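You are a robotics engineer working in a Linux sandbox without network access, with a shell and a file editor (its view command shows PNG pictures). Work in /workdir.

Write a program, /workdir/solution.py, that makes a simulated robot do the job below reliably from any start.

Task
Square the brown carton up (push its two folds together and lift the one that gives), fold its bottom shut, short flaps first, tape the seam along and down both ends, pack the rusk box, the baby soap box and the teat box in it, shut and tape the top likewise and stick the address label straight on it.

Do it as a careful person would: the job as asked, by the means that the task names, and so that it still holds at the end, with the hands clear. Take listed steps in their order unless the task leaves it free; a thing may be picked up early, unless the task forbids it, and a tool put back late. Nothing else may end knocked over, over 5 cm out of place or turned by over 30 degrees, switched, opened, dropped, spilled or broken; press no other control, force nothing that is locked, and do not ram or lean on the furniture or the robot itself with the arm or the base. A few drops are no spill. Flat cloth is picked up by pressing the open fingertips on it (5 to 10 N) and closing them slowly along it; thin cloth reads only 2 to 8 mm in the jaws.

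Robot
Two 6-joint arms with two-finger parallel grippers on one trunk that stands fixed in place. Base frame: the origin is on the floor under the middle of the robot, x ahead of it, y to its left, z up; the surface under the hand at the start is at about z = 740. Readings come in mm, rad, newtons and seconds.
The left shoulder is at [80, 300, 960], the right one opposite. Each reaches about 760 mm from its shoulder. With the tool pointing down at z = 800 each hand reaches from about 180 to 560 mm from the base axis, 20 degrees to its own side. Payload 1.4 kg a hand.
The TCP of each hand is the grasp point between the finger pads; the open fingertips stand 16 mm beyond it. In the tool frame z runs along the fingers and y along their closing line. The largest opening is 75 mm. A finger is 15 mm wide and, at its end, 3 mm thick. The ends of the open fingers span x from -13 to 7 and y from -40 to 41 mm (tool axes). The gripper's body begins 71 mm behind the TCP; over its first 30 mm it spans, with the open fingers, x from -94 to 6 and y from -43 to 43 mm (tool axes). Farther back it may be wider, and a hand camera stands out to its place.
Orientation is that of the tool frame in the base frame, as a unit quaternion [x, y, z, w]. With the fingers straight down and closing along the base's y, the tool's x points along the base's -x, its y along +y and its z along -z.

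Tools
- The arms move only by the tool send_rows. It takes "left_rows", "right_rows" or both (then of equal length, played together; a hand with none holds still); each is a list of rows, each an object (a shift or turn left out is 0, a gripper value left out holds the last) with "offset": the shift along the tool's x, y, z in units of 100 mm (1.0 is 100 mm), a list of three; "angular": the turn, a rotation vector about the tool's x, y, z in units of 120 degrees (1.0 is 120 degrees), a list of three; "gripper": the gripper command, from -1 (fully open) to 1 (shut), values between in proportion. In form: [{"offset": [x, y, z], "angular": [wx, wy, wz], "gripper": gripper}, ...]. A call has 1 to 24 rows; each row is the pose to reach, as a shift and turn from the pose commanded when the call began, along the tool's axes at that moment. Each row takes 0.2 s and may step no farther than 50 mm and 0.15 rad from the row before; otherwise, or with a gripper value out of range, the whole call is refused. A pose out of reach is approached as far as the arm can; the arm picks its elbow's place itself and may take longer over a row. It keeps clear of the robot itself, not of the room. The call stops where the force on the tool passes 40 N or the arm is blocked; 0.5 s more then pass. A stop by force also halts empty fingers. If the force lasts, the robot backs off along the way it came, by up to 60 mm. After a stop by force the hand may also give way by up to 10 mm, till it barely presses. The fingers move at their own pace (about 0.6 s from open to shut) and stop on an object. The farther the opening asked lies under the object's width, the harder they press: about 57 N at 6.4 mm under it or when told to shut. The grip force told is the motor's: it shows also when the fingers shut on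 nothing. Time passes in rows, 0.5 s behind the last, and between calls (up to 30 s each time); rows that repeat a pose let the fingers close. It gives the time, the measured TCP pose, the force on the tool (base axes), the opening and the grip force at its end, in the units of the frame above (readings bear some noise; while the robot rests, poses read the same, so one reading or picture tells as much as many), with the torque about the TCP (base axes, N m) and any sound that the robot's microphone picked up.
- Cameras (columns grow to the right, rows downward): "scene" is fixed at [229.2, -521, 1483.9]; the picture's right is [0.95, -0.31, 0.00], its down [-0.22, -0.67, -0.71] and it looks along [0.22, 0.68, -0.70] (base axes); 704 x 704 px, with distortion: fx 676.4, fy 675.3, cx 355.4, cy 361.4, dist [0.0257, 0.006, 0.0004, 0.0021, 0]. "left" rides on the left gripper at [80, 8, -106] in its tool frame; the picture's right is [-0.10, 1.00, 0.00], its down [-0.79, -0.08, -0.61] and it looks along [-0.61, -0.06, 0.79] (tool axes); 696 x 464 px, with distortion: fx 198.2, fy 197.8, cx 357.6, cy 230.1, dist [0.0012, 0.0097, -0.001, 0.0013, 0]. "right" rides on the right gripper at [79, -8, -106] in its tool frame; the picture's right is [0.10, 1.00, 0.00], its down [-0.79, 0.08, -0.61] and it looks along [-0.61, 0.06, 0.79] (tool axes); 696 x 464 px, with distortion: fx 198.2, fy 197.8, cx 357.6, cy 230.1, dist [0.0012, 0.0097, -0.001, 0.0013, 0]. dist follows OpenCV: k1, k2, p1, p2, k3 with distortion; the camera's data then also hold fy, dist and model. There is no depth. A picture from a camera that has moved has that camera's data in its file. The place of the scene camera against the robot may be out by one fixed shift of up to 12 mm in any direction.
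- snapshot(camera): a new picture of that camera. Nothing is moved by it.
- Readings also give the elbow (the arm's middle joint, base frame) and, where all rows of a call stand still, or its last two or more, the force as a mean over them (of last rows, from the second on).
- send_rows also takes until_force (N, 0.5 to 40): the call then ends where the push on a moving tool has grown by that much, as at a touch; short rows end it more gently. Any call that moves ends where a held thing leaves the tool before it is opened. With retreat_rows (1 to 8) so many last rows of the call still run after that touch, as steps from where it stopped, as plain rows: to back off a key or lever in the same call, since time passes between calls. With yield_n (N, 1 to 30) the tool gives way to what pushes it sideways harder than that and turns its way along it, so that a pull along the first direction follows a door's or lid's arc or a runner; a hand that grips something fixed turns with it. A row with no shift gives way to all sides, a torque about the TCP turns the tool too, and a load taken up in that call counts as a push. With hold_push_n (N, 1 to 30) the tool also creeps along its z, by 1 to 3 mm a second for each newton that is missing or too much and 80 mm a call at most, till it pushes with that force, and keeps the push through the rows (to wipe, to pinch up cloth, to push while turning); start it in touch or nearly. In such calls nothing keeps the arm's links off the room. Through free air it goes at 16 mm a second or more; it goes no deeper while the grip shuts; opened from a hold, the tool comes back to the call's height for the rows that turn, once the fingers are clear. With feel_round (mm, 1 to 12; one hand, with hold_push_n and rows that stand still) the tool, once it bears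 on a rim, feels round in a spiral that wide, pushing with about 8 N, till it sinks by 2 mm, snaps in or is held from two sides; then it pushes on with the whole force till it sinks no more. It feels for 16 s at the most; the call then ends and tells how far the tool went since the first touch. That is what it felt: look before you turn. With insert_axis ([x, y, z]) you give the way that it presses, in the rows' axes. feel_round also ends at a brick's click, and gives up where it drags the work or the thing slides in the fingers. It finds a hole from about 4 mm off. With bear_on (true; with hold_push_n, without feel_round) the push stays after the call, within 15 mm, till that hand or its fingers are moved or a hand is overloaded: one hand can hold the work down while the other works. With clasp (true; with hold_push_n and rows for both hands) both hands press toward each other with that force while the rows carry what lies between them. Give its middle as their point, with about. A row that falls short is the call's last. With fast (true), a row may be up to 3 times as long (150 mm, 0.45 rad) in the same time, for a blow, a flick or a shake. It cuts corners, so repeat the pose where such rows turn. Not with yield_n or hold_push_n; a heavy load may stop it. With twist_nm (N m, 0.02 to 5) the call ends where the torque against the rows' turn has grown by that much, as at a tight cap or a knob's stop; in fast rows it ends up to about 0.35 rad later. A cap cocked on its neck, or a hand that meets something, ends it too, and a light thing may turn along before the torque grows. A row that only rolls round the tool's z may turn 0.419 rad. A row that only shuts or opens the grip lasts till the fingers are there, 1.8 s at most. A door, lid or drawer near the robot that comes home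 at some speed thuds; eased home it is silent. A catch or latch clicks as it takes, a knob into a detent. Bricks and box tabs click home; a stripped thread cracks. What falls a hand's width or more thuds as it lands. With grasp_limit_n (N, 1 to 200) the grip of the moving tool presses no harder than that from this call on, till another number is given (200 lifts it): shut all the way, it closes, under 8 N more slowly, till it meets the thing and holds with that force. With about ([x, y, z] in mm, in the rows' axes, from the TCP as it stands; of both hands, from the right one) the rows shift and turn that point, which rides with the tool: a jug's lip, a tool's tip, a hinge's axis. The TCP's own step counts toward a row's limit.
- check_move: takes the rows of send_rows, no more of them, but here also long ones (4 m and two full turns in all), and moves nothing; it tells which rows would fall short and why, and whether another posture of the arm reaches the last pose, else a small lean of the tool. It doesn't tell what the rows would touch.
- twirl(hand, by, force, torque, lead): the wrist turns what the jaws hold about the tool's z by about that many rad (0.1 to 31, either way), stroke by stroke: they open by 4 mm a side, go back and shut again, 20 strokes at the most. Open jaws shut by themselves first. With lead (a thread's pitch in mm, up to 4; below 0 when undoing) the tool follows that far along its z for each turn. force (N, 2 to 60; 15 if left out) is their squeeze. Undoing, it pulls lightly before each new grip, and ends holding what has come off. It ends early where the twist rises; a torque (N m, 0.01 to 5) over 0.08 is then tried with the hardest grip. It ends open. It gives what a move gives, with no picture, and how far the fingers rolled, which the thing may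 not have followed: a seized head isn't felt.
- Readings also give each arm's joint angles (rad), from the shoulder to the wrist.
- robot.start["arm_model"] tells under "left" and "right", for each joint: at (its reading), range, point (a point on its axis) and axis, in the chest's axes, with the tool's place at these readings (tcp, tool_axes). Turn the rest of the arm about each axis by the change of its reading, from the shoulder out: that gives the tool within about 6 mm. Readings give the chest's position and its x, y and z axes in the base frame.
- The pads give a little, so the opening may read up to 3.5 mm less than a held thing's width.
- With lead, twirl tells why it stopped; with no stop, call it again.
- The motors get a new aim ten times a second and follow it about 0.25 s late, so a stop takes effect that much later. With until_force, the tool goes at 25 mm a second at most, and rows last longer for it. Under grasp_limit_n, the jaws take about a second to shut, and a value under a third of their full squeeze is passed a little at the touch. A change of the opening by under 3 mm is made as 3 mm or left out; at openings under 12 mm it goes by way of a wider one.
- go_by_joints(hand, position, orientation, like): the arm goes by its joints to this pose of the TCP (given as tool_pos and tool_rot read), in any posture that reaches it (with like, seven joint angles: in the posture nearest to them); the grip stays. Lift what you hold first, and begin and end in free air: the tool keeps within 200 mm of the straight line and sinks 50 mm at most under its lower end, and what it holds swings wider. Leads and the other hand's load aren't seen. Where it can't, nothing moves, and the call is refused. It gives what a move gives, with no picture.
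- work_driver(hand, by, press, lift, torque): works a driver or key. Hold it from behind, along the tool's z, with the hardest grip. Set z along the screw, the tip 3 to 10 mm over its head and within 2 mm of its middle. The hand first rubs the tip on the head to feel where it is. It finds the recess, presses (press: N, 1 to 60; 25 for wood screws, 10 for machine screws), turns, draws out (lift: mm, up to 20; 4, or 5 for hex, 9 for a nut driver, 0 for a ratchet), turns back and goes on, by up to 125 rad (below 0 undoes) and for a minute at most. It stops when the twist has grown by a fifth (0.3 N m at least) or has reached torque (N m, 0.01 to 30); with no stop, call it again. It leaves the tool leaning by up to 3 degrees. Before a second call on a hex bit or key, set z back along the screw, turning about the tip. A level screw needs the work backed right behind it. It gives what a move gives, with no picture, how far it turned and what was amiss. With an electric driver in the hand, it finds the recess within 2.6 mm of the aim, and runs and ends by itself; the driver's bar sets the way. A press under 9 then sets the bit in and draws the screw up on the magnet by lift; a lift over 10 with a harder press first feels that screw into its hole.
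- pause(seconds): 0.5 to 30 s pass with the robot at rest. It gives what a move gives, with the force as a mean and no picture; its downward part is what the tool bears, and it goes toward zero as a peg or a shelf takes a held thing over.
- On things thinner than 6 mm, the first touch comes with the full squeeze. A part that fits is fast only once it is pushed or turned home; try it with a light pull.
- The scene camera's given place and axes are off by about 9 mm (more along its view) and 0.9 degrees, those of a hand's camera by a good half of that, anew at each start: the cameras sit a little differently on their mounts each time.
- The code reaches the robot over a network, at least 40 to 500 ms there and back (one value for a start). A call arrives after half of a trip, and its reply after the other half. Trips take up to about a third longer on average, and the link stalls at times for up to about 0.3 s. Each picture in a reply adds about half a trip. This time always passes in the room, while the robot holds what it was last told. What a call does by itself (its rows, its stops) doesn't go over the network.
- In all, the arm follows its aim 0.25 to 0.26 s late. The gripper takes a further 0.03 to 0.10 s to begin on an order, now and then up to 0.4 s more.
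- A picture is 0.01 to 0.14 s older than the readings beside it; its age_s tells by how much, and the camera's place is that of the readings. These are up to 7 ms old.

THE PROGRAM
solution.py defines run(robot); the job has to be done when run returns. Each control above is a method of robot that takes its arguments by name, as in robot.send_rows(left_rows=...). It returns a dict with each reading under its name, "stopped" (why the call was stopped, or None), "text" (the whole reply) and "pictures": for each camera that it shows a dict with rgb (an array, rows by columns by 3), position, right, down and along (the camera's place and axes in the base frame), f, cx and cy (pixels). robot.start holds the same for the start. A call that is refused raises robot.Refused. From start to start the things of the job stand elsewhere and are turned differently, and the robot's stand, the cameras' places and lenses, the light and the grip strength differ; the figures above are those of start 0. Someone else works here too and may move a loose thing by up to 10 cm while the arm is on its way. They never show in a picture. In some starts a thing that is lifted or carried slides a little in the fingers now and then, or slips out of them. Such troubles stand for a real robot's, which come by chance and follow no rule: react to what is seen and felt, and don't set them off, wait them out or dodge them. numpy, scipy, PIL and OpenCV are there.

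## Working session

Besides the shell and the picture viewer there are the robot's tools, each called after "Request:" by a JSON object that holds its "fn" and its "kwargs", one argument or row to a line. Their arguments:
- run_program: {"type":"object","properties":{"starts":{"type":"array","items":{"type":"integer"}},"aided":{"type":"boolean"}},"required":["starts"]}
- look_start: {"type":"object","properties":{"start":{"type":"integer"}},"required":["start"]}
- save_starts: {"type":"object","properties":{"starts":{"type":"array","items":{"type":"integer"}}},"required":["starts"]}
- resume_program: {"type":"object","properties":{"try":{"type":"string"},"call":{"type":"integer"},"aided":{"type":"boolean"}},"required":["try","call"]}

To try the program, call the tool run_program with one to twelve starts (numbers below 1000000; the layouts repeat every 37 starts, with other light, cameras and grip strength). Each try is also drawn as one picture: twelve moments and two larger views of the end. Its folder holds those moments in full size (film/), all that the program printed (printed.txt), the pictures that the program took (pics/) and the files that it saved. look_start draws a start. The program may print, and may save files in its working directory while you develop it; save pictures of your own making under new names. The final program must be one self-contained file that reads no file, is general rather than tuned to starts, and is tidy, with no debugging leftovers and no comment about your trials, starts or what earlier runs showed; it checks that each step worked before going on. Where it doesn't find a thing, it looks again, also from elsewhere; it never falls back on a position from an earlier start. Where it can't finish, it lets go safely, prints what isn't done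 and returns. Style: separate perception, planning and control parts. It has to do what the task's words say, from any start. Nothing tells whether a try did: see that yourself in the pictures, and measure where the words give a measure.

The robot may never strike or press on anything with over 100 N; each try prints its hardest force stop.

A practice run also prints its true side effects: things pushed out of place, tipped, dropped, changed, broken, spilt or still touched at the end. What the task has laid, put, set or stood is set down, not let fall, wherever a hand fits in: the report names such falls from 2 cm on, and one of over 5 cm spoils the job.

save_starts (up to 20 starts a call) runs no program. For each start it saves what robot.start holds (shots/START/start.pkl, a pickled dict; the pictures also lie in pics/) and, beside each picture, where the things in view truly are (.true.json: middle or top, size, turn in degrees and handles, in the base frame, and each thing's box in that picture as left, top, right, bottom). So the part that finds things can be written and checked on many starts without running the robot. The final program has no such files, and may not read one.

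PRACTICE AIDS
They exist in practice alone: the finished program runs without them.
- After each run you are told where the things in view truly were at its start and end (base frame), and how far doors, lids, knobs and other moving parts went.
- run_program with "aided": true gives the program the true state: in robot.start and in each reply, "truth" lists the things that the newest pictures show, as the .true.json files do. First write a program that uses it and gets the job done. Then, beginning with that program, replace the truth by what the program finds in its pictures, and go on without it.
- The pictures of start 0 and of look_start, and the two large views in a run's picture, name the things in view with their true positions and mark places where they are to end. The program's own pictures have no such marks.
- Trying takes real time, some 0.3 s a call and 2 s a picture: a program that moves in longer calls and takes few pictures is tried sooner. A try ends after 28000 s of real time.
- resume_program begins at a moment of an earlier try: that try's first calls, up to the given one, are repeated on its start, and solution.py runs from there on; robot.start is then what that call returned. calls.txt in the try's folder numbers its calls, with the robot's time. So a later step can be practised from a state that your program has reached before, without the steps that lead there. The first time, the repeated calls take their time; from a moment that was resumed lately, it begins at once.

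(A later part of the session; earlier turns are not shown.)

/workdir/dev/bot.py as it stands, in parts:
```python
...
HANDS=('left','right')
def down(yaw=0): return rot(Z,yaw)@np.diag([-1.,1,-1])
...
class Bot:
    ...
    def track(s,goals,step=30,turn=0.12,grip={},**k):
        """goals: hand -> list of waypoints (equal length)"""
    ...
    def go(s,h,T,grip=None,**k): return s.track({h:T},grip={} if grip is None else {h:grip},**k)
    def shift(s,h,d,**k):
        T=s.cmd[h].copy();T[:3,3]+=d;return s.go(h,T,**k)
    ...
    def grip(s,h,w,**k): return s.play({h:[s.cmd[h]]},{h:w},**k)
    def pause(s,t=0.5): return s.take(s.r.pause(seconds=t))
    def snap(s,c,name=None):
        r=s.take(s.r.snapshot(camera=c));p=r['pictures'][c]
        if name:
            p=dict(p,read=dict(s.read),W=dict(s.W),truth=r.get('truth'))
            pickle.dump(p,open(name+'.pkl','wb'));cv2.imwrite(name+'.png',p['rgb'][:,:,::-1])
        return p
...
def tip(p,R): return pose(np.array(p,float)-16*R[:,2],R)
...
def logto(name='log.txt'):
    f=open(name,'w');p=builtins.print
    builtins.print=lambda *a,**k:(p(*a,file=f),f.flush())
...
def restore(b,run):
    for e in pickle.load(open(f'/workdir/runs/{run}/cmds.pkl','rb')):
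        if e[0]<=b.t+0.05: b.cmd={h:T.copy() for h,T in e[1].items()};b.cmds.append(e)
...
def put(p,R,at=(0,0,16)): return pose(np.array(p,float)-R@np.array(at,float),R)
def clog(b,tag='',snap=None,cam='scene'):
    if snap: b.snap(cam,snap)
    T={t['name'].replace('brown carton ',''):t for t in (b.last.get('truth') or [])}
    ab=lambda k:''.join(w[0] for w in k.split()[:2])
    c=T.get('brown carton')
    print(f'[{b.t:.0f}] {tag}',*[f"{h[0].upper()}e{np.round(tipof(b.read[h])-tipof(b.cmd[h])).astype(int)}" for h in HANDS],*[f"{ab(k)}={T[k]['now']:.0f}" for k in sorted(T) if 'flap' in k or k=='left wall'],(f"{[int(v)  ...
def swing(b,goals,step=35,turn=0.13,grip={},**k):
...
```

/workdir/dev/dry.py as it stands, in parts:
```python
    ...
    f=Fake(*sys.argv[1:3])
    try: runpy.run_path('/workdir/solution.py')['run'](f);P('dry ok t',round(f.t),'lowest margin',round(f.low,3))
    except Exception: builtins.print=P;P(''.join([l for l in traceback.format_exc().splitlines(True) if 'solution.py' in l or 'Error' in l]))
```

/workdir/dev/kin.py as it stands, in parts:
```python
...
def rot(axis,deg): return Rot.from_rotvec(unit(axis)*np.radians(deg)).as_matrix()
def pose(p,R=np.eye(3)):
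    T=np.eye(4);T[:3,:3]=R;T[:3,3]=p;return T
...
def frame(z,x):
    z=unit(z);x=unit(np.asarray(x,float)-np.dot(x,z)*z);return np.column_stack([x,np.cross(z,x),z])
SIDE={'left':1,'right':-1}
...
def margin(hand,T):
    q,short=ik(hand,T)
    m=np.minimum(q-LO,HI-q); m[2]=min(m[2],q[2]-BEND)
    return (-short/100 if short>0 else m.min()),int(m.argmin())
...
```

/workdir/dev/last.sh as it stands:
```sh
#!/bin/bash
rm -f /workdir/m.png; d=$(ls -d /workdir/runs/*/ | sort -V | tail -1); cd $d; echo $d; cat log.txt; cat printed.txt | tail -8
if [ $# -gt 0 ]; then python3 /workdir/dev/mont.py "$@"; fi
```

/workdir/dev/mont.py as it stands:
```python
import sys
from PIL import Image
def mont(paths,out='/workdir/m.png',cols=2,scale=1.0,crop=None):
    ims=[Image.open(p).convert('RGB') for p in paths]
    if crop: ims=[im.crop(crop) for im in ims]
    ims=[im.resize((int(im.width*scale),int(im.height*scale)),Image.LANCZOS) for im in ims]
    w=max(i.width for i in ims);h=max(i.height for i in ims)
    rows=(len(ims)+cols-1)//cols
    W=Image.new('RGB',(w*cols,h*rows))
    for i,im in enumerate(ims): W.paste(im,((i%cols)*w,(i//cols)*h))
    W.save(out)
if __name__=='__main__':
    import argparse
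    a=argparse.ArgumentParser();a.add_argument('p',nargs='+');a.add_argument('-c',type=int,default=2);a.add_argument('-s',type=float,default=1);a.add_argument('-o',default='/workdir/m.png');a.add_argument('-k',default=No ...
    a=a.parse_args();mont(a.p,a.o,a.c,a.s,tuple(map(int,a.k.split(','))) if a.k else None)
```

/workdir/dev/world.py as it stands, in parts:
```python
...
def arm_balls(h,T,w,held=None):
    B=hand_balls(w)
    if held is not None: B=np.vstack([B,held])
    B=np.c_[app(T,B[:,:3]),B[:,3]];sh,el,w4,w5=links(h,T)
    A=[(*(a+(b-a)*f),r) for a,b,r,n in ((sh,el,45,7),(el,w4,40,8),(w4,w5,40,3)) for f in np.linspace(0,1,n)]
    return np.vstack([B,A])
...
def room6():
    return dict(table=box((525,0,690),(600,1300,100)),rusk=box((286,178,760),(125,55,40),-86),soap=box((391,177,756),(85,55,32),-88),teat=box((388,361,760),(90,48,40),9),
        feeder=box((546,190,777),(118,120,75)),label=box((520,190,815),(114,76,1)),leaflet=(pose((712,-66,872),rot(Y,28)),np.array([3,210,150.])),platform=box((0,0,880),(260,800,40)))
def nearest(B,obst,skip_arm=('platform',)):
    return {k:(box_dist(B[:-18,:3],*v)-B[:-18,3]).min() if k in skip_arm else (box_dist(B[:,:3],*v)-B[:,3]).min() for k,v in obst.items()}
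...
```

```bash
cd /workdir; cat > /tmp/a.py <<'E'
import sys; sys.path.insert(0,'/workdir/dev')
from bot import *
def pinch(h,hinge,tilt,s,a,off,d=50):
    f=rot(Y,-tilt)@(-Z);n=-SIDE[h]*Y
    z=np.cos(np.radians(a))*f+np.sin(np.radians(a))*n
    return tip(np.array(hinge)-d*f-off*n,frame(z,s*(n-z*(n@z))))
for h in ['right']:
 for a,off in ((30,0),(40,0),(40,60),(55,80),(70,80)):
  for s in (1,-1):
    for y in (-50,55):
      out=[]
      for hinge,t in (((338,y,895),70),((338,y,895),45),((338,y,940),30),((345,y,975),10),((380,y,970),-10),((420,y,950),-20),((450,y,917),0),((436,y,895),60)):
        T=pinch(h,hinge,t,s,a,off);m=margin(h,T);B=arm_balls(h,T,10)
        out.append(f"{m[0]:.2f}/{m[1]+1}"+(f" p{nearest(B,room6())['platform']:.0f}" if t>40 else ''))
      print(a,off,s,y,*out,sep=' | ')
E
python3 /tmp/a.py
```

```text
30 | 0 | 1 | -50 | -0.05/3 p32 | 0.02/6 p94 | -0.01/6 | 0.01/6 | 0.10/6 | -0.18/4 | 0.14/6 | 0.24/6 p133
30 | 0 | 1 | 55 | 0.11/6 p32 | -0.17/6 p94 | -0.25/6 | -0.26/6 | -0.17/6 | -0.04/4 | -0.10/6 | 0.11/6 p133
30 | 0 | -1 | -50 | 0.16/3 p16 | 0.51/3 p94 | 0.91/3 | 0.50/4 | -0.03/4 | -0.28/4 | 0.30/4 | 0.45/3 p116
30 | 0 | -1 | 55 | 0.57/3 p16 | 0.86/3 p94 | 1.03/4 | 0.50/4 | -0.15/4 | -0.65/4 | -0.01/3 | 0.81/3 p116
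40 | 0 | 1 | -50 | -0.06/3 p39 | 0.10/6 p94 | 0.05/6 | 0.05/6 | 0.12/6 | 0.02/4 | 0.17/6 | 0.28/6 p142
40 | 0 | 1 | 55 | 0.18/6 p39 | -0.10/6 p94 | -0.20/6 | -0.25/6 | -0.20/6 | -0.12/6 | -0.11/6 | 0.15/6 p142
40 | 0 | -1 | -50 | 0.04/3 p17 | 0.38/3 p94 | 0.78/3 | 0.65/4 | 0.16/4 | -0.05/4 | 0.46/4 | 0.37/3 p117
40 | 0 | -1 | 55 | 0.44/3 p17 | 0.70/3 p94 | 1.05/3 | 0.73/4 | 0.20/4 | -0.34/4 | 0.48/4 | 0.69/3 p117
40 | 60 | 1 | -50 | -0.17/3 p39 | 0.19/3 p94 | 0.28/6 | 0.30/6 | 0.16/4 | -0.09/4 | 0.36/6 | 0.30/3 p142
40 | 60 | 1 | 55 | 0.06/3 p39 | -0.00/6 p94 | -0.08/6 | -0.10/6 | -0.03/6 | 0.05/6 | 0.04/6 | 0.22/6 p142
40 | 60 | -1 | -50 | -0.15/3 p17 | 0.27/3 p94 | 0.70/3 | 0.53/4 | 0.06/4 | -0.38/4 | 0.38/4 | 0.25/3 p117
40 | 60 | -1 | 55 | 0.21/3 p17 | 0.50/3 p94 | 0.88/3 | 0.70/4 | 0.21/4 | -0.15/4 | 0.49/4 | 0.50/3 p117
55 | 80 | 1 | -50 | -0.03/3 p47 | 0.23/3 p98 | 0.52/6 | 0.52/6 | 0.21/4 | 0.00/4 | 0.51/4 | 0.43/3 p147
55 | 80 | 1 | 55 | -0.05/4 p47 | 0.09/6 p98 | 0.01/6 | -0.05/6 | -0.01/6 | 0.05/6 | 0.07/6 | 0.27/6 p147
55 | 80 | -1 | -50 | -0.25/3 p17 | 0.17/3 p94 | 0.60/3 | 0.57/4 | 0.13/4 | -0.16/4 | 0.45/4 | 0.22/3 p120
55 | 80 | -1 | 55 | 0.02/3 p17 | 0.29/3 p94 | 0.65/3 | 0.83/5 | 0.53/4 | 0.21/4 | 0.67/5 | 0.37/3 p120
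70 | 80 | 1 | -50 | 0.16/3 p51 | 0.27/5 p108 | 0.29/5 | 0.31/5 | 0.28/4 | 0.10/4 | 0.32/5 | 0.27/5 p156
70 | 80 | 1 | 55 | -0.11/4 p51 | 0.06/6 p108 | -0.06/6 | -0.19/6 | -0.23/6 | -0.19/6 | -0.10/6 | 0.25/6 p156
70 | 80 | -1 | -50 | -0.16/3 p25 | 0.17/3 p94 | 0.35/5 | 0.33/5 | 0.20/4 | -0.04/4 | 0.32/5 | 0.31/3 p130
70 | 80 | -1 | 55 | -0.14/4 p25 | 0.20/3 p94 | 0.49/3 | 0.56/5 | 0.40/5 | 0.33/5 | 0.42/5 | 0.39/3 p130
```

```bash
cd /workdir; cat > solution.py <<'E'
import sys; sys.path.insert(0,'/workdir/dev')
from bot import *
def pinch(hinge,tilt,a=40,off=25,d=50,side=0):
    f=rot(Y,-tilt)@(-Z);n=Y
    z=np.cos(np.radians(a))*f+np.sin(np.radians(a))*n
    return tip(np.array(hinge)-d*f-off*n+side*np.cross(f,n),frame(z,-n))
def run(robot):
    logto();b=Bot(robot);restore(b,'013_start6')
    y=-56;H=np.array([339,y,895.])
    P=pinch(H,55)
    swing(b,{'right':[pose([-40,0,70])@P]},grip={'right':44})
    b.go('right',[pose([-60,0,0])@P,pose([-45,0,-30])@P]);b.snap('right','a0');clog(b,'before')
    b.go('right',[pose([-8,0,-28])@P,P],step=8);b.snap('right','a1');clog(b,'in')
    b.grip('right',0);clog(b,'grip','s0');print(b.W)
    for i,(hx,hz,t) in enumerate(((339,920,40),(339,945,25),(345,975,10),(365,978,-8),(400,965,-10),(430,945,-10),(450,925,-5),(450,918,0))):
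        b.go('right',pinch((hx,y,hz),t),step=6,turn=.06);clog(b,f'{hx} {hz} {t}',f's{i+1}')
    b.grip('right',44);b.shift('right',[0,-40,40]);clog(b,'off','s9')
    b.pause(3);clog(b,'wait')
E
python3 dev/dry.py 013_start6 53
```

```text
line 12 m0.01 {}
line 13 m0.02 {}
dry ok t 126 lowest margin 0.015
```

Request:
{"fn": "resume_program", "kwargs": {
  "try": "013_start6",
  "call": 53,
  "aided": true
}}

```text
start 6: the program ran to its end; ended at 132 s after 27 calls; force stops 0; side effects: none; picture: runs/028_start6/film.png
truly, at the start (base frame, mm): brown carton middle [386.0, -45.0, 742.0], turned -90.0 degrees; rusk box middle [286.0, 178.0, 760.0], turned -86.0 degrees; brown carton inside top [341.0, -45.0, 818.0], turned -90.0 degrees; baby soap box middle [391.0, 177.0, 756.0], turned -88.0 degrees; teat box middle [388.0, 361.0, 760.0], turned -171.0 degrees; address label middle [520.0, 190.0, 815.0], turned -90.0 degrees; brown carton left bottom flap middle [301.0, -10.0, 748.0], turned to 0.0 degrees (shut 90.0, open 0.0); brown carton front bottom flap middle [297.0, -45.0, 742.0], turned to 0.0 degrees (shut 90.0, open 0.0); brown carton left wall middle [386.0, -10.0, 748.0], turned to 2.0 degrees (shut 90.0, open 0.0); brown carton back bottom flap middle [297.0, -195.0, 751.0], turned to 0.0 degrees (shut 90.0, open 0.0); brown carton back wall middle [386.0, -195.0, 751.0], turned to 178.0 degrees (shut 90.0, open 0.0); brown carton left top flap middle [471.0, -10.0, 748.0], turned to 0.0 degrees (shut 90.0, open 0.0); brown carton right bottom flap middle [301.0, -230.0, 744.0], turned to -0.0 degrees (shut 90.0, open 0.0); brown carton front top flap middle [475.0, -45.0, 742.0], turned to 0.0 degrees (shut 90.0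, open 0.0); brown carton right wall middle [386.0, -230.0, 744.0], turned to 2.0 degrees (shut 90.0, open 0.0); label feeder middle [546.0, 190.0, 777.0], turned -90.0 degrees
truly, at the end (base frame, mm): brown carton middle [292.0, -22.0, 866.0], turned -91.0 degrees; rusk box middle [286.0, 178.0, 760.0], turned -86.0 degrees; brown carton inside top [369.0, -24.0, 911.0], turned -91.0 degrees; baby soap box middle [391.0, 177.0, 756.0], turned -88.0 degrees; teat box middle [388.0, 361.0, 760.0], turned -171.0 degrees; address label middle [520.0, 190.0, 815.0], turned -90.0 degrees; brown carton right bottom flap middle [366.0, -147.0, 951.0], turned to -0.0 degrees (shut 90.0, open 0.0); brown carton back bottom flap middle [454.0, -48.0, 954.0], turned to -14.6 degrees (shut 90.0, open 0.0); brown carton left bottom flap middle [370.0, 77.0, 951.0], turned to 0.0 degrees (shut 90.0, open 0.0); brown carton left wall middle [370.0, 77.0, 866.0], turned to 81.3 degrees (shut 90.0, open 0.0); brown carton right wall middle [366.0, -147.0, 866.0], turned to 81.3 degrees (shut 90.0, open 0.0); brown carton back wall middle [444.0, -48.0, 866.0], turned to 98.7 degrees (shut 90.0, open 0.0); brown carton left top flap middle [370.0, 76.0, 782.0], turned to 1.1 degrees (shut 90.0, open 0.0); brown carton front bottom flap middle [293.0, -22.0, 955.0], turned to 1.2 degrees (shut 90.0, open 0.0); brown carton right top flap middle [366.0, -147.0, 782.0], turned to -0.0 degrees (shut 90.0, open 0.0); brown carton back top flap middle [444.0, -48.0, 778.0], turned to -0.6 degrees (shut 90.0, open 0.0)
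truly, parts that move: brown carton left bottom flap turns from 90 (shut) to 0 (open) degrees: 0 at the start, 0 to 0 on the way, 0 at the end; brown carton front bottom flap turns from 90 (shut) to 0 (open) degrees: 0 at the start, 0 to 1.3 on the way, 1.2 at the end; brown carton left wall turns from 90 (shut) to 0 (open) degrees: 2 at the start, 2 to 86.3 on the way, 81.3 at the end; brown carton back bottom flap turns from 90 (shut) to 0 (open) degrees: 0 at the start, -36.4 to 0 on the way, -14.6 at the end; brown carton back wall turns from 90 (shut) to 0 (open) degrees: 178 at the start, 93.7 to 178 on the way, 98.7 at the end; brown carton left top flap turns from 90 (shut) to 0 (open) degrees: 0 at the start, 0 to 1.3 on the way, 1.1 at the end; brown carton right bottom flap turns from 90 (shut) to 0 (open) degrees: -0 at the start, -0 to -0 on the way, -0 at the end; brown carton front top flap turns from 90 (shut) to 0 (open) degrees: 0 at the start, 0 to 5.1 on the way, 5.1 at the end
```

```bash
cd /workdir; dev/last.sh s0.png s2.png s3.png s4.png s5.png s6.png s8.png s9.png -c 4 -s 0.7 -k 170,150,650,650
```

```text
/workdir/runs/028_start6/
[97] before Le[ 0 -2  0] Re[ 0  1 -1] bb=0 bt=-0 fb=1 ft=0 lb=0 lt=1 lw=86 rb=-0 rt=-0 [390, -45, 742] y-92 t0
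[100] in Le[ 0 -2  0] Re[ 0  0 -2] bb=-0 bt=-0 fb=1 ft=0 lb=0 lt=1 lw=86 rb=-0 rt=-0 [390, -45, 749] y-92 t3
[102] grip Le[ 0 -1  0] Re[ 7  4 13] bb=-29 bt=-0 fb=1 lb=0 lt=1 lw=86 rb=-0 rt=-0 [398, -42, 744] y-91 t3
{'left': 0.0, 'right': 2.9}
[105] 339 920 40 Le[ 0 -1  0] Re[11  3 12] bb=-34 bt=-0 fb=1 lb=0 lt=1 lw=82 rb=-0 rt=-0 [374, -34, 764] y-93 t13
[108] 339 945 25 Le[ 0 -2  0] Re[13  5 11] bb=-36 bt=-0 fb=1 lb=0 lt=1 lw=80 rb=-0 rt=-0 [342, -25, 788] y-92 t25
[110] 345 975 10 Le[ 0 -1  0] Re[4 4 2] bb=-17 bt=-0 fb=1 lb=0 lt=1 lw=75 rb=-0 rt=-0 [240, -12, 854] y-91 t63
[113] 365 978 -8 Le[ 0 -1  0] Re[ 1 -1  0] bb=-18 bt=-0 fb=1 lb=0 lt=1 lw=75 rb=-0 rt=-0 [226, -19, 893] y-91 t80
[116] 400 965 -10 Le[ 0 -1  0] Re[ 1  0 -1] bb=-18 bt=-0 fb=1 lb=0 lt=1 lw=75 rb=-0 rt=-0 [259, -16, 885] y-91 t83
[119] 430 945 -10 Le[ 0 -1  0] Re[1 0 0] bb=-17 bt=-0 fb=1 lb=0 lt=1 lw=76 rb=-0 rt=-0 [285, -17, 871] y-91 t84
[122] 450 925 -5 Le[ 0 -1  0] Re[-2  4  2] bb=-8 bt=-0 fb=1 lb=0 lt=1 lw=79 rb=-0 rt=-0 [294, -20, 869] y-91 t90
[124] 450 918 0 Le[ 0 -1  0] Re[-1  5  5] bb=-3 bt=-0 fb=1 lb=0 lt=1 lw=81 rb=-0 rt=-0 [294, -23, 866] y-91 t90
[127] off Le[ 0 -2  0] Re[-1  0 -2] bb=-15 bt=-1 fb=1 lb=0 lt=1 lw=81 rb=-0 rt=-0 [292, -22, 866] y-91 t90
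[132] wait Le[ 0 -2  0] Re[-1  0 -2] bb=-15 bt=-1 fb=1 lb=0 lt=1 lw=81 rb=-0 rt=-0 [292, -22, 866] y-91 t90
```

View /workdir/m.png

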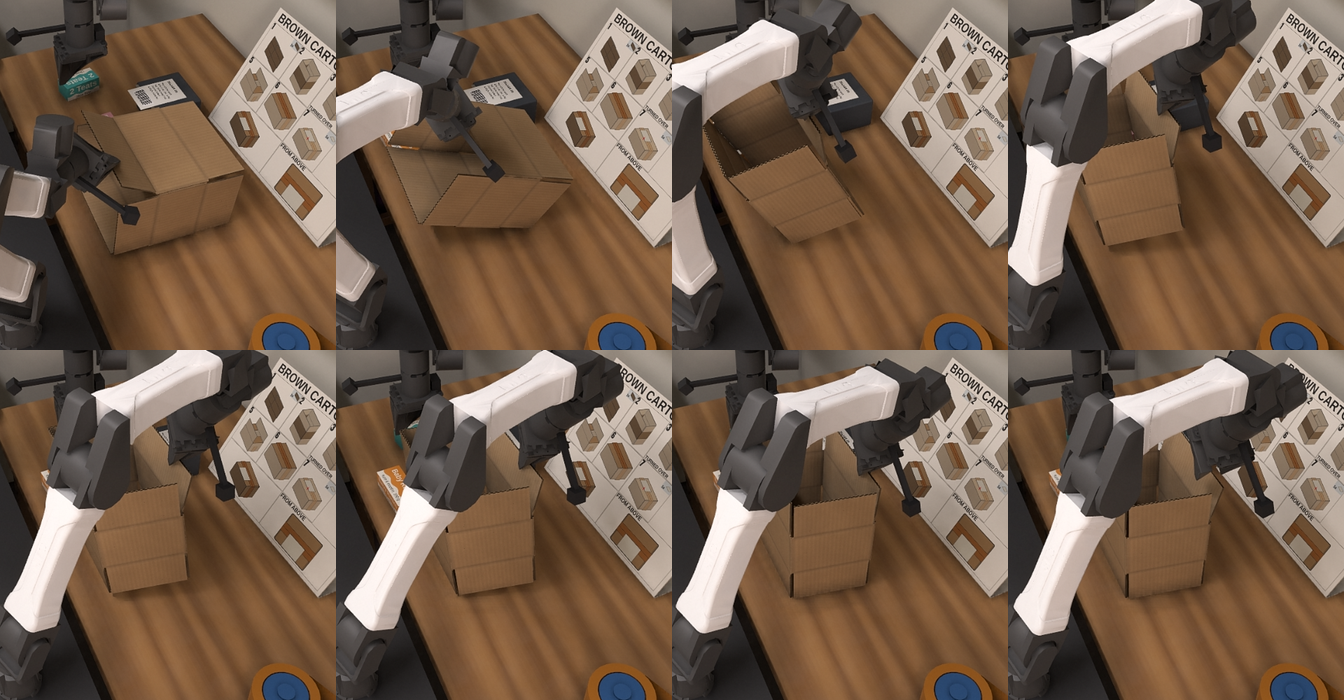

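```bash
cd /workdir
cat > solution.py <<'E'
import sys; sys.path.insert(0,'/workdir/dev')
from bot import *
def short(h,C,a,r,tilt,dx=0,out=0):
    s=SIDE[h];A=np.radians(a);n=s*Y
    p=n*113.5+r*(Z*np.cos(A)-n*np.sin(A))+(out+3)*(n*np.cos(A)+Z*np.sin(A))+dx*X*-s
    z=-Z*np.cos(np.radians(tilt))-n*np.sin(np.radians(tilt))
    return C@put(p,frame(z,n),(-3,0,16))
def run(robot):
    logto();b=Bot(robot);restore(b,'028_start6')
    C=pose((368,-35,913),rot(Z,-4))
    b.go('right',pose([-30,-130,0])@b.cmd['right'],grip=0)
    swing(b,{h:short(h,C,0,58,50,8,35) for h in HANDS})
    clog(b,'ready','s0')
    for i,(a,t) in enumerate(((0,50),(10,50),(25,50),(45,45),(70,40),(90,35))):
        b.track({h:short(h,C,a,58,t,8) for h in HANDS},step=5,turn=.05);clog(b,a,f's{i+1}')
    for i,(a,t) in enumerate(((70,35),(45,35))):
        b.track({h:short(h,C,a,58,t,8) for h in HANDS},step=5,turn=.05);clog(b,a)
    for i,(a,t) in enumerate(((90,35),(110,25),(130,20),(110,25),(90,35),(60,35))):
        b.track({h:short(h,C,a,58,t,0) for h in HANDS},step=6,turn=.05);clog(b,a,'s7' if a==130 else None)
    b.pause(3);clog(b,'wait','s8')
E
python3 dev/dry.py 028_start6 27
```

```text
line 19 m0.65 {'arms': 9}
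line 19 m0.65 {'arms': 5}
line 19 m0.65 {'arms': 8}
dry ok t 78 lowest margin 0.274
```

Request:
{"fn": "resume_program", "kwargs": {
  "try": "028_start6",
  "call": 27,
  "aided": true
}}

```text
start 6: the program ran to its end; ended at 83 s after 26 calls; force stops 0; side effects: none; picture: runs/029_start6/film.png
truly, at the start (base frame, mm): brown carton middle [386.0, -45.0, 742.0], turned -90.0 degrees; rusk box middle [286.0, 178.0, 760.0], turned -86.0 degrees; brown carton inside top [341.0, -45.0, 818.0], turned -90.0 degrees; baby soap box middle [391.0, 177.0, 756.0], turned -88.0 degrees; teat box middle [388.0, 361.0, 760.0], turned -171.0 degrees; address label middle [520.0, 190.0, 815.0], turned -90.0 degrees; brown carton left bottom flap middle [301.0, -10.0, 748.0], turned to 0.0 degrees (shut 90.0, open 0.0); brown carton front bottom flap middle [297.0, -45.0, 742.0], turned to 0.0 degrees (shut 90.0, open 0.0); brown carton left wall middle [386.0, -10.0, 748.0], turned to 2.0 degrees (shut 90.0, open 0.0); brown carton back bottom flap middle [297.0, -195.0, 751.0], turned to 0.0 degrees (shut 90.0, open 0.0); brown carton back wall middle [386.0, -195.0, 751.0], turned to 178.0 degrees (shut 90.0, open 0.0); brown carton left top flap middle [471.0, -10.0, 748.0], turned to 0.0 degrees (shut 90.0, open 0.0); brown carton right bottom flap middle [301.0, -230.0, 744.0], turned to -0.0 degrees (shut 90.0, open 0.0); brown carton front top flap middle [475.0, -45.0, 742.0], turned to 0.0 degrees (shut 90.0, open 0.0); brown carton right wall middle [386.0, -230.0, 744.0], turned to 2.0 degrees (shut 90.0, open 0.0); label feeder middle [546.0, 190.0, 777.0], turned -90.0 degrees
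truly, at the end (base frame, mm): brown carton middle [387.0, -47.0, 742.0], turned -90.0 degrees; rusk box middle [286.0, 178.0, 760.0], turned -86.0 degrees; brown carton inside top [342.0, -47.0, 819.0], turned -90.0 degrees; baby soap box middle [391.0, 177.0, 756.0], turned -88.0 degrees; teat box middle [388.0, 361.0, 760.0], turned -171.0 degrees; address label middle [520.0, 190.0, 815.0], turned -90.0 degrees; brown carton left wall middle [387.0, -12.0, 748.0], turned to 2.0 degrees (shut 90.0, open 0.0); brown carton left bottom flap middle [302.0, -12.0, 748.0], turned to 0.0 degrees (shut 90.0, open 0.0); brown carton left top flap middle [472.0, -12.0, 748.0], turned to 0.1 degrees (shut 90.0, open 0.0); brown carton front bottom flap middle [298.0, -47.0, 742.0], turned to -0.0 degrees (shut 90.0, open 0.0); brown carton front top flap middle [476.0, -47.0, 742.0], turned to -0.0 degrees (shut 90.0, open 0.0); brown carton back wall middle [387.0, -197.0, 751.0], turned to 178.0 degrees (shut 90.0, open 0.0); brown carton back bottom flap middle [298.0, -197.0, 751.0], turned to 0.1 degrees (shut 90.0, open 0.0); brown carton right wall middle [387.0, -232.0, 744.0], turned to 2.0 degrees (shut 90.0, open 0.0); brown carton back top flap middle [475.0, -197.0, 751.0], turned to 0.1 degrees (shut 90.0, open 0.0); brown carton right bottom flap middle [302.0, -232.0, 744.0], turned to -0.0 degrees (shut 90.0, open 0.0)
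truly, parts that move: brown carton left bottom flap turns from 90 (shut) to 0 (open) degrees: 0 at the start, 0 to 0 on the way, 0 at the end; brown carton front bottom flap turns from 90 (shut) to 0 (open) degrees: 0 at the start, 0 to 0 on the way, -0 at the end; brown carton left wall turns from 90 (shut) to 0 (open) degrees: 2 at the start, 2 to 6.7 on the way, 2 at the end; brown carton back bottom flap turns from 90 (shut) to 0 (open) degrees: 0 at the start, 0 to 0.1 on the way, 0.1 at the end; brown carton back wall turns from 90 (shut) to 0 (open) degrees: 178 at the start, 173.3 to 178 on the way, 178 at the end; brown carton left top flap turns from 90 (shut) to 0 (open) degrees: 0 at the start, 0 to 0.1 on the way, 0.1 at the end; brown carton right bottom flap turns from 90 (shut) to 0 (open) degrees: -0 at the start, -0.1 to -0 on the way, -0 at the end; brown carton front top flap turns from 90 (shut) to 0 (open) degrees: 0 at the start, 0 to 0 on the way, -0 at the end
```

```bash
cd /workdir; dev/last.sh s0.png s2.png s3.png s4.png s5.png s6.png s7.png s8.png -c 4 -s 0.7 -k 170,150,650,650
```

```text
/workdir/runs/029_start6/
[46] ready Le[ 0  0 -5] Re[ 6 -3 28] bb=0 bt=0 lb=0 lt=0 lw=2 rb=-0 rt=-0 [387, -47, 742] y-90 t0
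[50] 0 Le[ 0 -3 -1] Re[ 6 -1 34] bb=0 bt=0 fb=-0 lb=0 lt=0 lw=2 rb=-0 [387, -47, 742] y-90 t0
[52] 10 Le[-1 -3  1] Re[ 7 -2 37] bb=0 bt=0 fb=-0 lb=0 lt=0 lw=2 rb=-0 [387, -47, 742] y-90 t0
[54] 25 Le[ 0 -2  2] Re[ 7 -1 39] bb=0 bt=0 fb=-0 ft=-0 lb=0 lt=0 lw=2 rb=-0 [387, -47, 742] y-90 t0
[56] 45 Le[ 0 -3  3] Re[ 7  0 41] bb=0 bt=0 fb=-0 ft=-0 lb=0 lt=0 lw=2 rb=-0 [387, -47, 742] y-90 t0
[59] 70 Le[ 0 -5  4] Re[ 7  4 44] bb=0 bt=0 fb=-0 ft=-0 lb=0 lt=0 lw=2 rb=-0 [387, -47, 742] y-90 t0
[61] 90 Le[ 1 -7  4] Re[ 7  6 45] bb=0 bt=0 fb=-0 ft=-0 lb=0 lt=0 lw=2 rb=-0 [387, -47, 742] y-90 t0
[64] 70 Le[ 1 -6  2] Re[ 8  3 41] bb=0 bt=0 fb=-0 ft=-0 lb=0 lt=0 lw=2 rb=-0 [387, -47, 742] y-90 t0
[66] 45 Le[ 2 -2 -1] Re[ 9 -1 39] bb=0 bt=0 fb=-0 ft=-0 lb=0 lt=0 lw=2 rb=-0 [387, -47, 742] y-90 t0
[68] 90 Le[-1 -6  5] Re[ 7  6 46] bb=0 bt=0 fb=-0 ft=-0 lb=0 lt=0 lw=2 rb=-0 [387, -47, 742] y-90 t0
[70] 110 Le[ 2 -8  4] Re[ 8 11 45] bb=0 bt=0 fb=-0 ft=-0 lb=0 lt=0 lw=2 rb=-0 [387, -47, 742] y-90 t0
[72] 130 Le[ 1 -9  4] Re[ 8 13 45] bb=0 bt=0 fb=-0 ft=-0 lb=0 lt=0 lw=2 rb=-0 [387, -47, 742] y-90 t0
[74] 110 Le[ 1 -7  2] Re[ 7  9 42] bb=0 bt=0 fb=-0 ft=-0 lb=0 lt=0 lw=2 rb=-0 [387, -47, 742] y-90 t0
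[76] 90 Le[ 0 -5  2] Re[ 8  5 43] bb=0 bt=0 fb=-0 ft=-0 lb=0 lt=0 lw=2 rb=-0 [387, -47, 742] y-90 t0
[78] 60 Le[ 2 -4  1] Re[ 9  2 40] bb=0 bt=0 fb=-0 ft=-0 lb=0 lt=0 lw=2 rb=-0 [387, -47, 742] y-90 t0
[82] wait Le[ 2 -4  1] Re[ 9  2 40] bb=0 bt=0 fb=-0 ft=-0 lb=0 lt=0 lw=2 rb=-0 [387, -47, 742] y-90 t0
```

View /workdir/m.png

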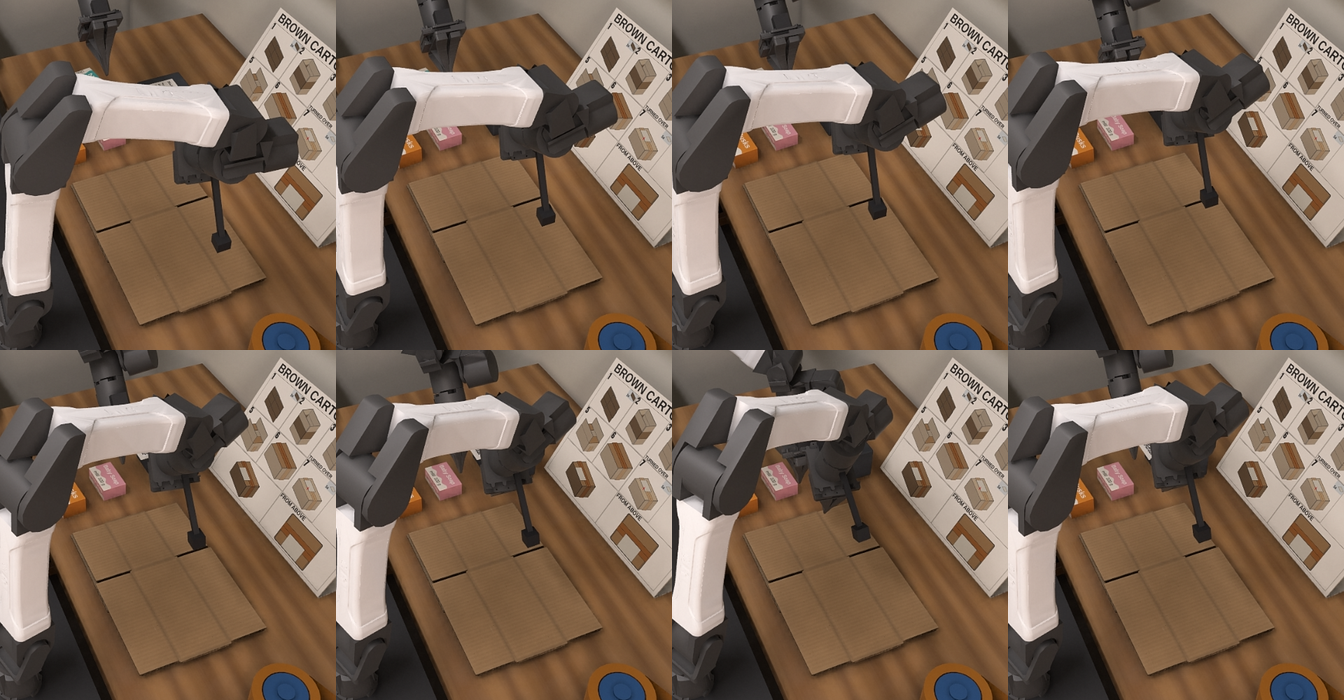

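```bash
cd /workdir; tail -3 runs/028_start6/calls.txt; echo 'tail -1 calls.txt | cut -c1-40' >> dev/last.sh
```

```text
78 127.0 s send_rows
79 127.4 s snapshot
80 131.5 s pause
```

Request:
{"fn": "resume_program", "kwargs": {
  "try": "028_start6",
  "call": 80,
  "aided": true
}}

```text
start 6: the program crashed; ended at 132 s after 0 calls; force stops 0; side effects: none; picture: runs/030_start6/film.png
truly, at the start (base frame, mm): brown carton middle [386.0, -45.0, 742.0], turned -90.0 degrees; rusk box middle [286.0, 178.0, 760.0], turned -86.0 degrees; brown carton inside top [341.0, -45.0, 818.0], turned -90.0 degrees; baby soap box middle [391.0, 177.0, 756.0], turned -88.0 degrees; teat box middle [388.0, 361.0, 760.0], turned -171.0 degrees; address label middle [520.0, 190.0, 815.0], turned -90.0 degrees; brown carton left bottom flap middle [301.0, -10.0, 748.0], turned to 0.0 degrees (shut 90.0, open 0.0); brown carton front bottom flap middle [297.0, -45.0, 742.0], turned to 0.0 degrees (shut 90.0, open 0.0); brown carton left wall middle [386.0, -10.0, 748.0], turned to 2.0 degrees (shut 90.0, open 0.0); brown carton back bottom flap middle [297.0, -195.0, 751.0], turned to 0.0 degrees (shut 90.0, open 0.0); brown carton back wall middle [386.0, -195.0, 751.0], turned to 178.0 degrees (shut 90.0, open 0.0); brown carton left top flap middle [471.0, -10.0, 748.0], turned to 0.0 degrees (shut 90.0, open 0.0); brown carton right bottom flap middle [301.0, -230.0, 744.0], turned to -0.0 degrees (shut 90.0, open 0.0); brown carton front top flap middle [475.0, -45.0, 742.0], turned to 0.0 degrees (shut 90.0, open 0.0); brown carton right wall middle [386.0, -230.0, 744.0], turned to 2.0 degrees (shut 90.0, open 0.0); label feeder middle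 [546.0, 190.0, 777.0], turned -90.0 degrees
truly, at the end (base frame, mm): brown carton middle [292.0, -22.0, 866.0], turned -91.0 degrees; rusk box middle [286.0, 178.0, 760.0], turned -86.0 degrees; brown carton inside top [369.0, -24.0, 911.0], turned -91.0 degrees; baby soap box middle [391.0, 177.0, 756.0], turned -88.0 degrees; teat box middle [388.0, 361.0, 760.0], turned -171.0 degrees; address label middle [520.0, 190.0, 815.0], turned -90.0 degrees; brown carton right bottom flap middle [366.0, -147.0, 951.0], turned to -0.0 degrees (shut 90.0, open 0.0); brown carton back bottom flap middle [454.0, -48.0, 954.0], turned to -14.6 degrees (shut 90.0, open 0.0); brown carton left bottom flap middle [370.0, 77.0, 951.0], turned to 0.0 degrees (shut 90.0, open 0.0); brown carton left wall middle [370.0, 77.0, 866.0], turned to 81.3 degrees (shut 90.0, open 0.0); brown carton right wall middle [366.0, -147.0, 866.0], turned to 81.3 degrees (shut 90.0, open 0.0); brown carton back wall middle [444.0, -48.0, 866.0], turned to 98.7 degrees (shut 90.0, open 0.0); brown carton left top flap middle [370.0, 76.0, 782.0], turned to 1.1 degrees (shut 90.0, open 0.0); brown carton front bottom flap middle [293.0, -22.0, 955.0], turned to 1.2 degrees (shut 90.0, open 0.0); brown carton right top flap middle [366.0, -147.0, 782.0], turned to -0.0 degrees (shut 90.0, open 0.0); brown carton back top flap middle [444.0, -48.0, 778.0], turned to -0.6 degrees (shut 90.0, open 0.0)
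truly, parts that move: brown carton left bottom flap turns from 90 (shut) to 0 (open) degrees: 0 at the start, 0 to 0 on the way, 0 at the end; brown carton front bottom flap turns from 90 (shut) to 0 (open) degrees: 0 at the start, 0 to 1.3 on the way, 1.2 at the end; brown carton left wall turns from 90 (shut) to 0 (open) degrees: 2 at the start, 2 to 86.3 on the way, 81.3 at the end; brown carton back bottom flap turns from 90 (shut) to 0 (open) degrees: 0 at the start, -36.4 to 0 on the way, -14.6 at the end; brown carton back wall turns from 90 (shut) to 0 (open) degrees: 178 at the start, 93.7 to 178 on the way, 98.7 at the end; brown carton left top flap turns from 90 (shut) to 0 (open) degrees: 0 at the start, 0 to 1.3 on the way, 1.1 at the end; brown carton right bottom flap turns from 90 (shut) to 0 (open) degrees: -0 at the start, -0 to -0 on the way, -0 at the end; brown carton front top flap turns from 90 (shut) to 0 (open) degrees: 0 at the start, 0 to 5.1 on the way, 5.1 at the end
```

```bash
cd /workdir; dev/last.sh s0.png s2.png s3.png s4.png s5.png s6.png s7.png s8.png -c 4 -s 0.7 -k 170,150,650,650
```

```text
/workdir/runs/030_start6/
Traceback (most recent call last):

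  File "<frozen runpy>", line 203, in _run_module_as_main

  File "<frozen runpy>", line 88, in _run_code


  File "solution.py", line 11, in run
    b.go('right',pose([-30,-130,0])@b.cmd['right'],grip=0)
    ~~~~^^^^^^^^^^^^^^^^^^^^^^^^^^^^^^^^^^^^^^^^^^^^^^^^^^

  File "/workdir/dev/bot.py", line 77, in go
    def go(s,h,T,grip=None,**k): return s.track({h:T},grip={} if grip is None else {h:grip},**k)
                                        ~~~~~~~^^^^^^^^^^^^^^^^^^^^^^^^^^^^^^^^^^^^^^^^^^^^^^^^^

  File "/workdir/dev/bot.py", line 76, in track
    return s.play(paths,grip,**k)
           ~~~~~~^^^^^^^^^^^^^^^^

  File "/workdir/dev/bot.py", line 45, in play
    if m[i][0]<0: raise RuntimeError(f'out of reach {h} {i} {m[i]} {p[i][:3,3]} {np.degrees(ik(h,p[i])[0])}')
                  ^^^^^^^^^^^^^^^^^^^^^^^^^^^^^^^^^^^^^^^^^^^^^^^^^^^^^^^^^^^^^^^^^^^^^^^^^^^^^^^^^^^^^^^^^^^

RuntimeError: out of reach right 4 (np.float64(-0.05411579850105008), 3) [ 420.  -261.3 1020.3] [ -5.5  22.1  71.3  91.1  50.2 -97.1]

80 131.5 s pauseTraceback (most recent call last):
  File "/workdir/dev/mont.py", line 15, in <module>
    a=a.parse_args();mont(a.p,a.o,a.c,a.s,tuple(map(int,a.k.split(','))) if a.k else None)
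                     ~~~~^^^^^^^^^^^^^^^^^^^^^^^^^^^^^^^^^^^^^^^^^^^^^^^^^^^^^^^^^^^^^^^^^
  File "/workdir/dev/mont.py", line 4, in mont
    ims=[Image.open(p).convert('RGB') for p in paths]
         ~~~~~~~~~~^^^
    fp = builtins.open(filename, "rb")
FileNotFoundError: [Errno 2] No such file or directory: 's0.png'
```

View /workdir/m.png

```text
The path /workdir/m.png does not exist. Please provide a valid path.
```

```bash
cd /workdir; sed -i "s/b.go('right',pose(\[-30,-130,0\])@b.cmd\['right'\],grip=0)/b.go('right',pose([0,-130,-15])@b.cmd['right']@pose((0,0,0),rot(Y,0)),grip=0)/" solution.py; python3 - <<'E'
import re
s=open('/workdir/solution.py').read()
s=re.sub(r"    b.go\('right',pose\(\[0,-130.*\n","    swing(b,{'right':tip((450,-210,1010),frame((0.1,0.8,-0.6),-Y))},grip={'right':0})\n",s)
open('/workdir/solution.py','w').write(s)
E
python3 dev/dry.py 028_start6 80
```

```text
line 19 m0.65 {'arms': 9}
line 19 m0.65 {'arms': 5}
line 19 m0.65 {'arms': 8}
dry ok t 168 lowest margin 0.189
```

Request:
{"fn": "resume_program", "kwargs": {
  "try": "028_start6",
  "call": 80,
  "aided": true
}}

```text
start 6: the program ran to its end; ended at 174 s after 26 calls; force stops 1, the hardest at 46 N; side effects: carton left bottom is still touched; carton back bottom is still touched; carton right bottom is still touched; carton front bottom is still touched; picture: runs/031_start6/film.png
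truly, at the start (base frame, mm): brown carton middle [386.0, -45.0, 742.0], turned -90.0 degrees; rusk box middle [286.0, 178.0, 760.0], turned -86.0 degrees; brown carton inside top [341.0, -45.0, 818.0], turned -90.0 degrees; baby soap box middle [391.0, 177.0, 756.0], turned -88.0 degrees; teat box middle [388.0, 361.0, 760.0], turned -171.0 degrees; address label middle [520.0, 190.0, 815.0], turned -90.0 degrees; brown carton left bottom flap middle [301.0, -10.0, 748.0], turned to 0.0 degrees (shut 90.0, open 0.0); brown carton front bottom flap middle [297.0, -45.0, 742.0], turned to 0.0 degrees (shut 90.0, open 0.0); brown carton left wall middle [386.0, -10.0, 748.0], turned to 2.0 degrees (shut 90.0, open 0.0); brown carton back bottom flap middle [297.0, -195.0, 751.0], turned to 0.0 degrees (shut 90.0, open 0.0); brown carton back wall middle [386.0, -195.0, 751.0], turned to 178.0 degrees (shut 90.0, open 0.0); brown carton left top flap middle [471.0, -10.0, 748.0], turned to 0.0 degrees (shut 90.0, open 0.0); brown carton right bottom flap middle [301.0, -230.0, 744.0], turned to -0.0 degrees (shut 90.0, open 0.0); brown carton front top flap middle [475.0, -45.0, 742.0], turned to 0.0 degrees (shut 90.0, open 0.0); brown carton right wall middle [386.0, -230.0, 744.0], turned to 2.0 degrees (shut 90.0, open 0.0); label feeder middle [546.0, 190.0, 777.0], turned -90.0 degrees
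truly, at the end (base frame, mm): brown carton middle [312.0, 4.0, 868.0], turned -52.0 degrees; rusk box middle [286.0, 178.0, 760.0], turned -86.0 degrees; brown carton inside top [368.0, 46.0, 922.0], turned -52.0 degrees; baby soap box middle [391.0, 177.0, 756.0], turned -88.0 degrees; teat box middle [388.0, 361.0, 760.0], turned -171.0 degrees; brown carton left bottom flap middle [305.0, 49.0, 957.0], turned to 2.6 degrees (shut 90.0, open 0.0); brown carton front bottom flap middle [304.0, -5.0, 956.0], turned to -1.2 degrees (shut 90.0, open 0.0); brown carton right bottom flap middle [440.0, -125.0, 953.0], turned to 1.5 degrees (shut 90.0, open 0.0); brown carton left wall middle [313.0, 58.0, 873.0], turned to 24.4 degrees (shut 90.0, open 0.0); brown carton back bottom flap middle [449.0, -65.0, 961.0], turned to -16.4 degrees (shut 90.0, open 0.0); brown carton right wall middle [447.0, -118.0, 868.0], turned to 24.4 degrees (shut 90.0, open 0.0); brown carton back wall middle [448.0, -64.0, 873.0], turned to 155.6 degrees (shut 90.0, open 0.0); brown carton left top flap middle [320.0, 65.0, 789.0], turned to 1.0 degrees (shut 90.0, open 0.0); brown carton front top flap middle [319.0, 11.0, 780.0], turned to -0.6 degrees (shut 90.0, open 0.0); brown carton right top flap middle [454.0, -110.0, 784.0], turned to -0.0 degrees (shut 90.0, open 0.0); brown carton back top flap middle [456.0, -55.0, 785.0], turned to -1.4 degrees (shut 90.0, open 0.0)
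truly, parts that move: brown carton left bottom flap turns from 90 (shut) to 0 (open) degrees: 0 at the start, 0 to 8 on the way, 2.6 at the end; brown carton front bottom flap turns from 90 (shut) to 0 (open) degrees: 0 at the start, -8 to 1.2 on the way, -1.2 at the end; brown carton left wall turns from 90 (shut) to 0 (open) degrees: 2 at the start, 2 to 81.3 on the way, 24.4 at the end; brown carton back bottom flap turns from 90 (shut) to 0 (open) degrees: 0 at the start, -29.4 to 0 on the way, -16.4 at the end; brown carton back wall turns from 90 (shut) to 0 (open) degrees: 178 at the start, 98.7 to 178 on the way, 155.6 at the end; brown carton left top flap turns from 90 (shut) to 0 (open) degrees: 0 at the start, 0 to 1.1 on the way, 1 at the end; brown carton right bottom flap turns from 90 (shut) to 0 (open) degrees: -0 at the start, -0 to 4.7 on the way, 1.5 at the end; brown carton front top flap turns from 90 (shut) to 0 (open) degrees: 0 at the start, -12.4 to 1 on the way, -0.6 at the end
```

```bash
cd /workdir; dev/last.sh s0.png s2.png s3.png s4.png s5.png s6.png s7.png s8.png -c 4 -s 0.7 -k 170,150,650,650
```

```text
/workdir/runs/031_start6/
[137] ready Le[-2  1 -3] Re[0 1 1] bb=-15 fb=1 ft=1 lb=0 lt=1 lw=81 rb=-0 rt=-0 [292, -22, 866] y-91 t90
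[140] 0 Le[-1  0  0] Re[0 1 1] bb=-15 fb=1 ft=1 lb=0 lt=1 lw=81 rb=-0 rt=-0 [292, -22, 866] y-91 t90
[142] 10 Le[-1  3 -1] Re[-1 -1 -1] bb=-15 fb=1 ft=1 lb=4 lt=1 lw=80 rb=4 rt=-0 [291, -27, 866] y-87 t90
[144] 25 Le[-1  2  0] Re[-1 -1  0] bb=-15 fb=-0 ft=1 lb=5 lt=1 lw=58 rb=5 rt=-0 [293, -25, 866] y-67 t90
[147] 45 Le[0 2 0] Re[-1  0  1] bb=-15 bt=-1 fb=-1 lb=3 lt=1 lw=42 rb=4 rt=-0 [290, -25, 866] y-52 t90
[149] 70 Le[-1  2  1] Re[-1 -1  1] bb=-15 bt=-1 fb=-1 lb=3 lt=1 lw=30 rb=3 rt=-0 [294, -18, 866] y-45 t90
[152] 90 Le[-3  0  4] Re[6 2 5] bb=-19 fb=-2 ft=-1 lb=3 lt=1 lw=18 rb=4 rt=-0 [304, -8, 866] y-42 t90
[154] 70 Le[-3  0 -3] Re[-1  1 -2] bb=-16 fb=-2 ft=-1 lb=3 lt=1 lw=23 rb=2 rt=-0 [300, -12, 867] y-43 t89
[156] 45 Le[ 0  1 -2] Re[ 0  1 -2] bb=-16 fb=-0 ft=-1 lb=2 lt=1 lw=38 rb=2 rt=-0 [295, -25, 869] y-42 t87
[159] 90 Le[-5  3  4] Re[8 2 5] bb=-21 fb=-3 ft=-2 lb=4 lt=1 lw=18 rb=4 rt=-0 [307, 0, 866] y-48 t90
[161] 110 Le[-15   0  11] Re[19 10 15] bb=-29 bt=-12 fb=-7 ft=-12 lb=7 lt=1 lw=2 rb=2 [320, 18, 865] y-48 t90
STOP stopped in row 4 (right hand): the force on the tool passed its limit at 46 N (the readings are from after the stop); the commanded pose is now the measured one
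[162] 130 Le[0 0 0] Re[0 0 0] bb=-29 bt=-8 fb=-7 ft=-8 lb=7 lt=1 lw=2 rb=2 [318, 18, 866] y-46 t90
[165] 110 Le[-17   1   7] Re[19  9 11] bb=-28 bt=-8 fb=-8 ft=-8 lb=8 lt=1 lw=2 rb=2 [319, 18, 866] y-46 t90
[167] 90 Le[-8  7 -9] Re[ 7  5 -2] bb=-29 fb=-7 ft=-1 lb=8 lt=1 lw=10 rb=2 rt=-0 [313, 12, 866] y-48 t89
[169] 60 Le[  0   0 -10] Re[ -5  -3 -10] bb=-16 fb=-1 ft=-1 lb=3 lt=1 lw=24 rb=2 rt=-0 [312, 4, 868] y-52 t83
[173] wait Le[  0   0 -10] Re[ -5  -3 -10] bb=-16 fb=-1 ft=-1 lb=3 lt=1 lw=24 rb=2 rt=-0 [312, 4, 868] y-52 t83
106 173.2 s snapshot
```

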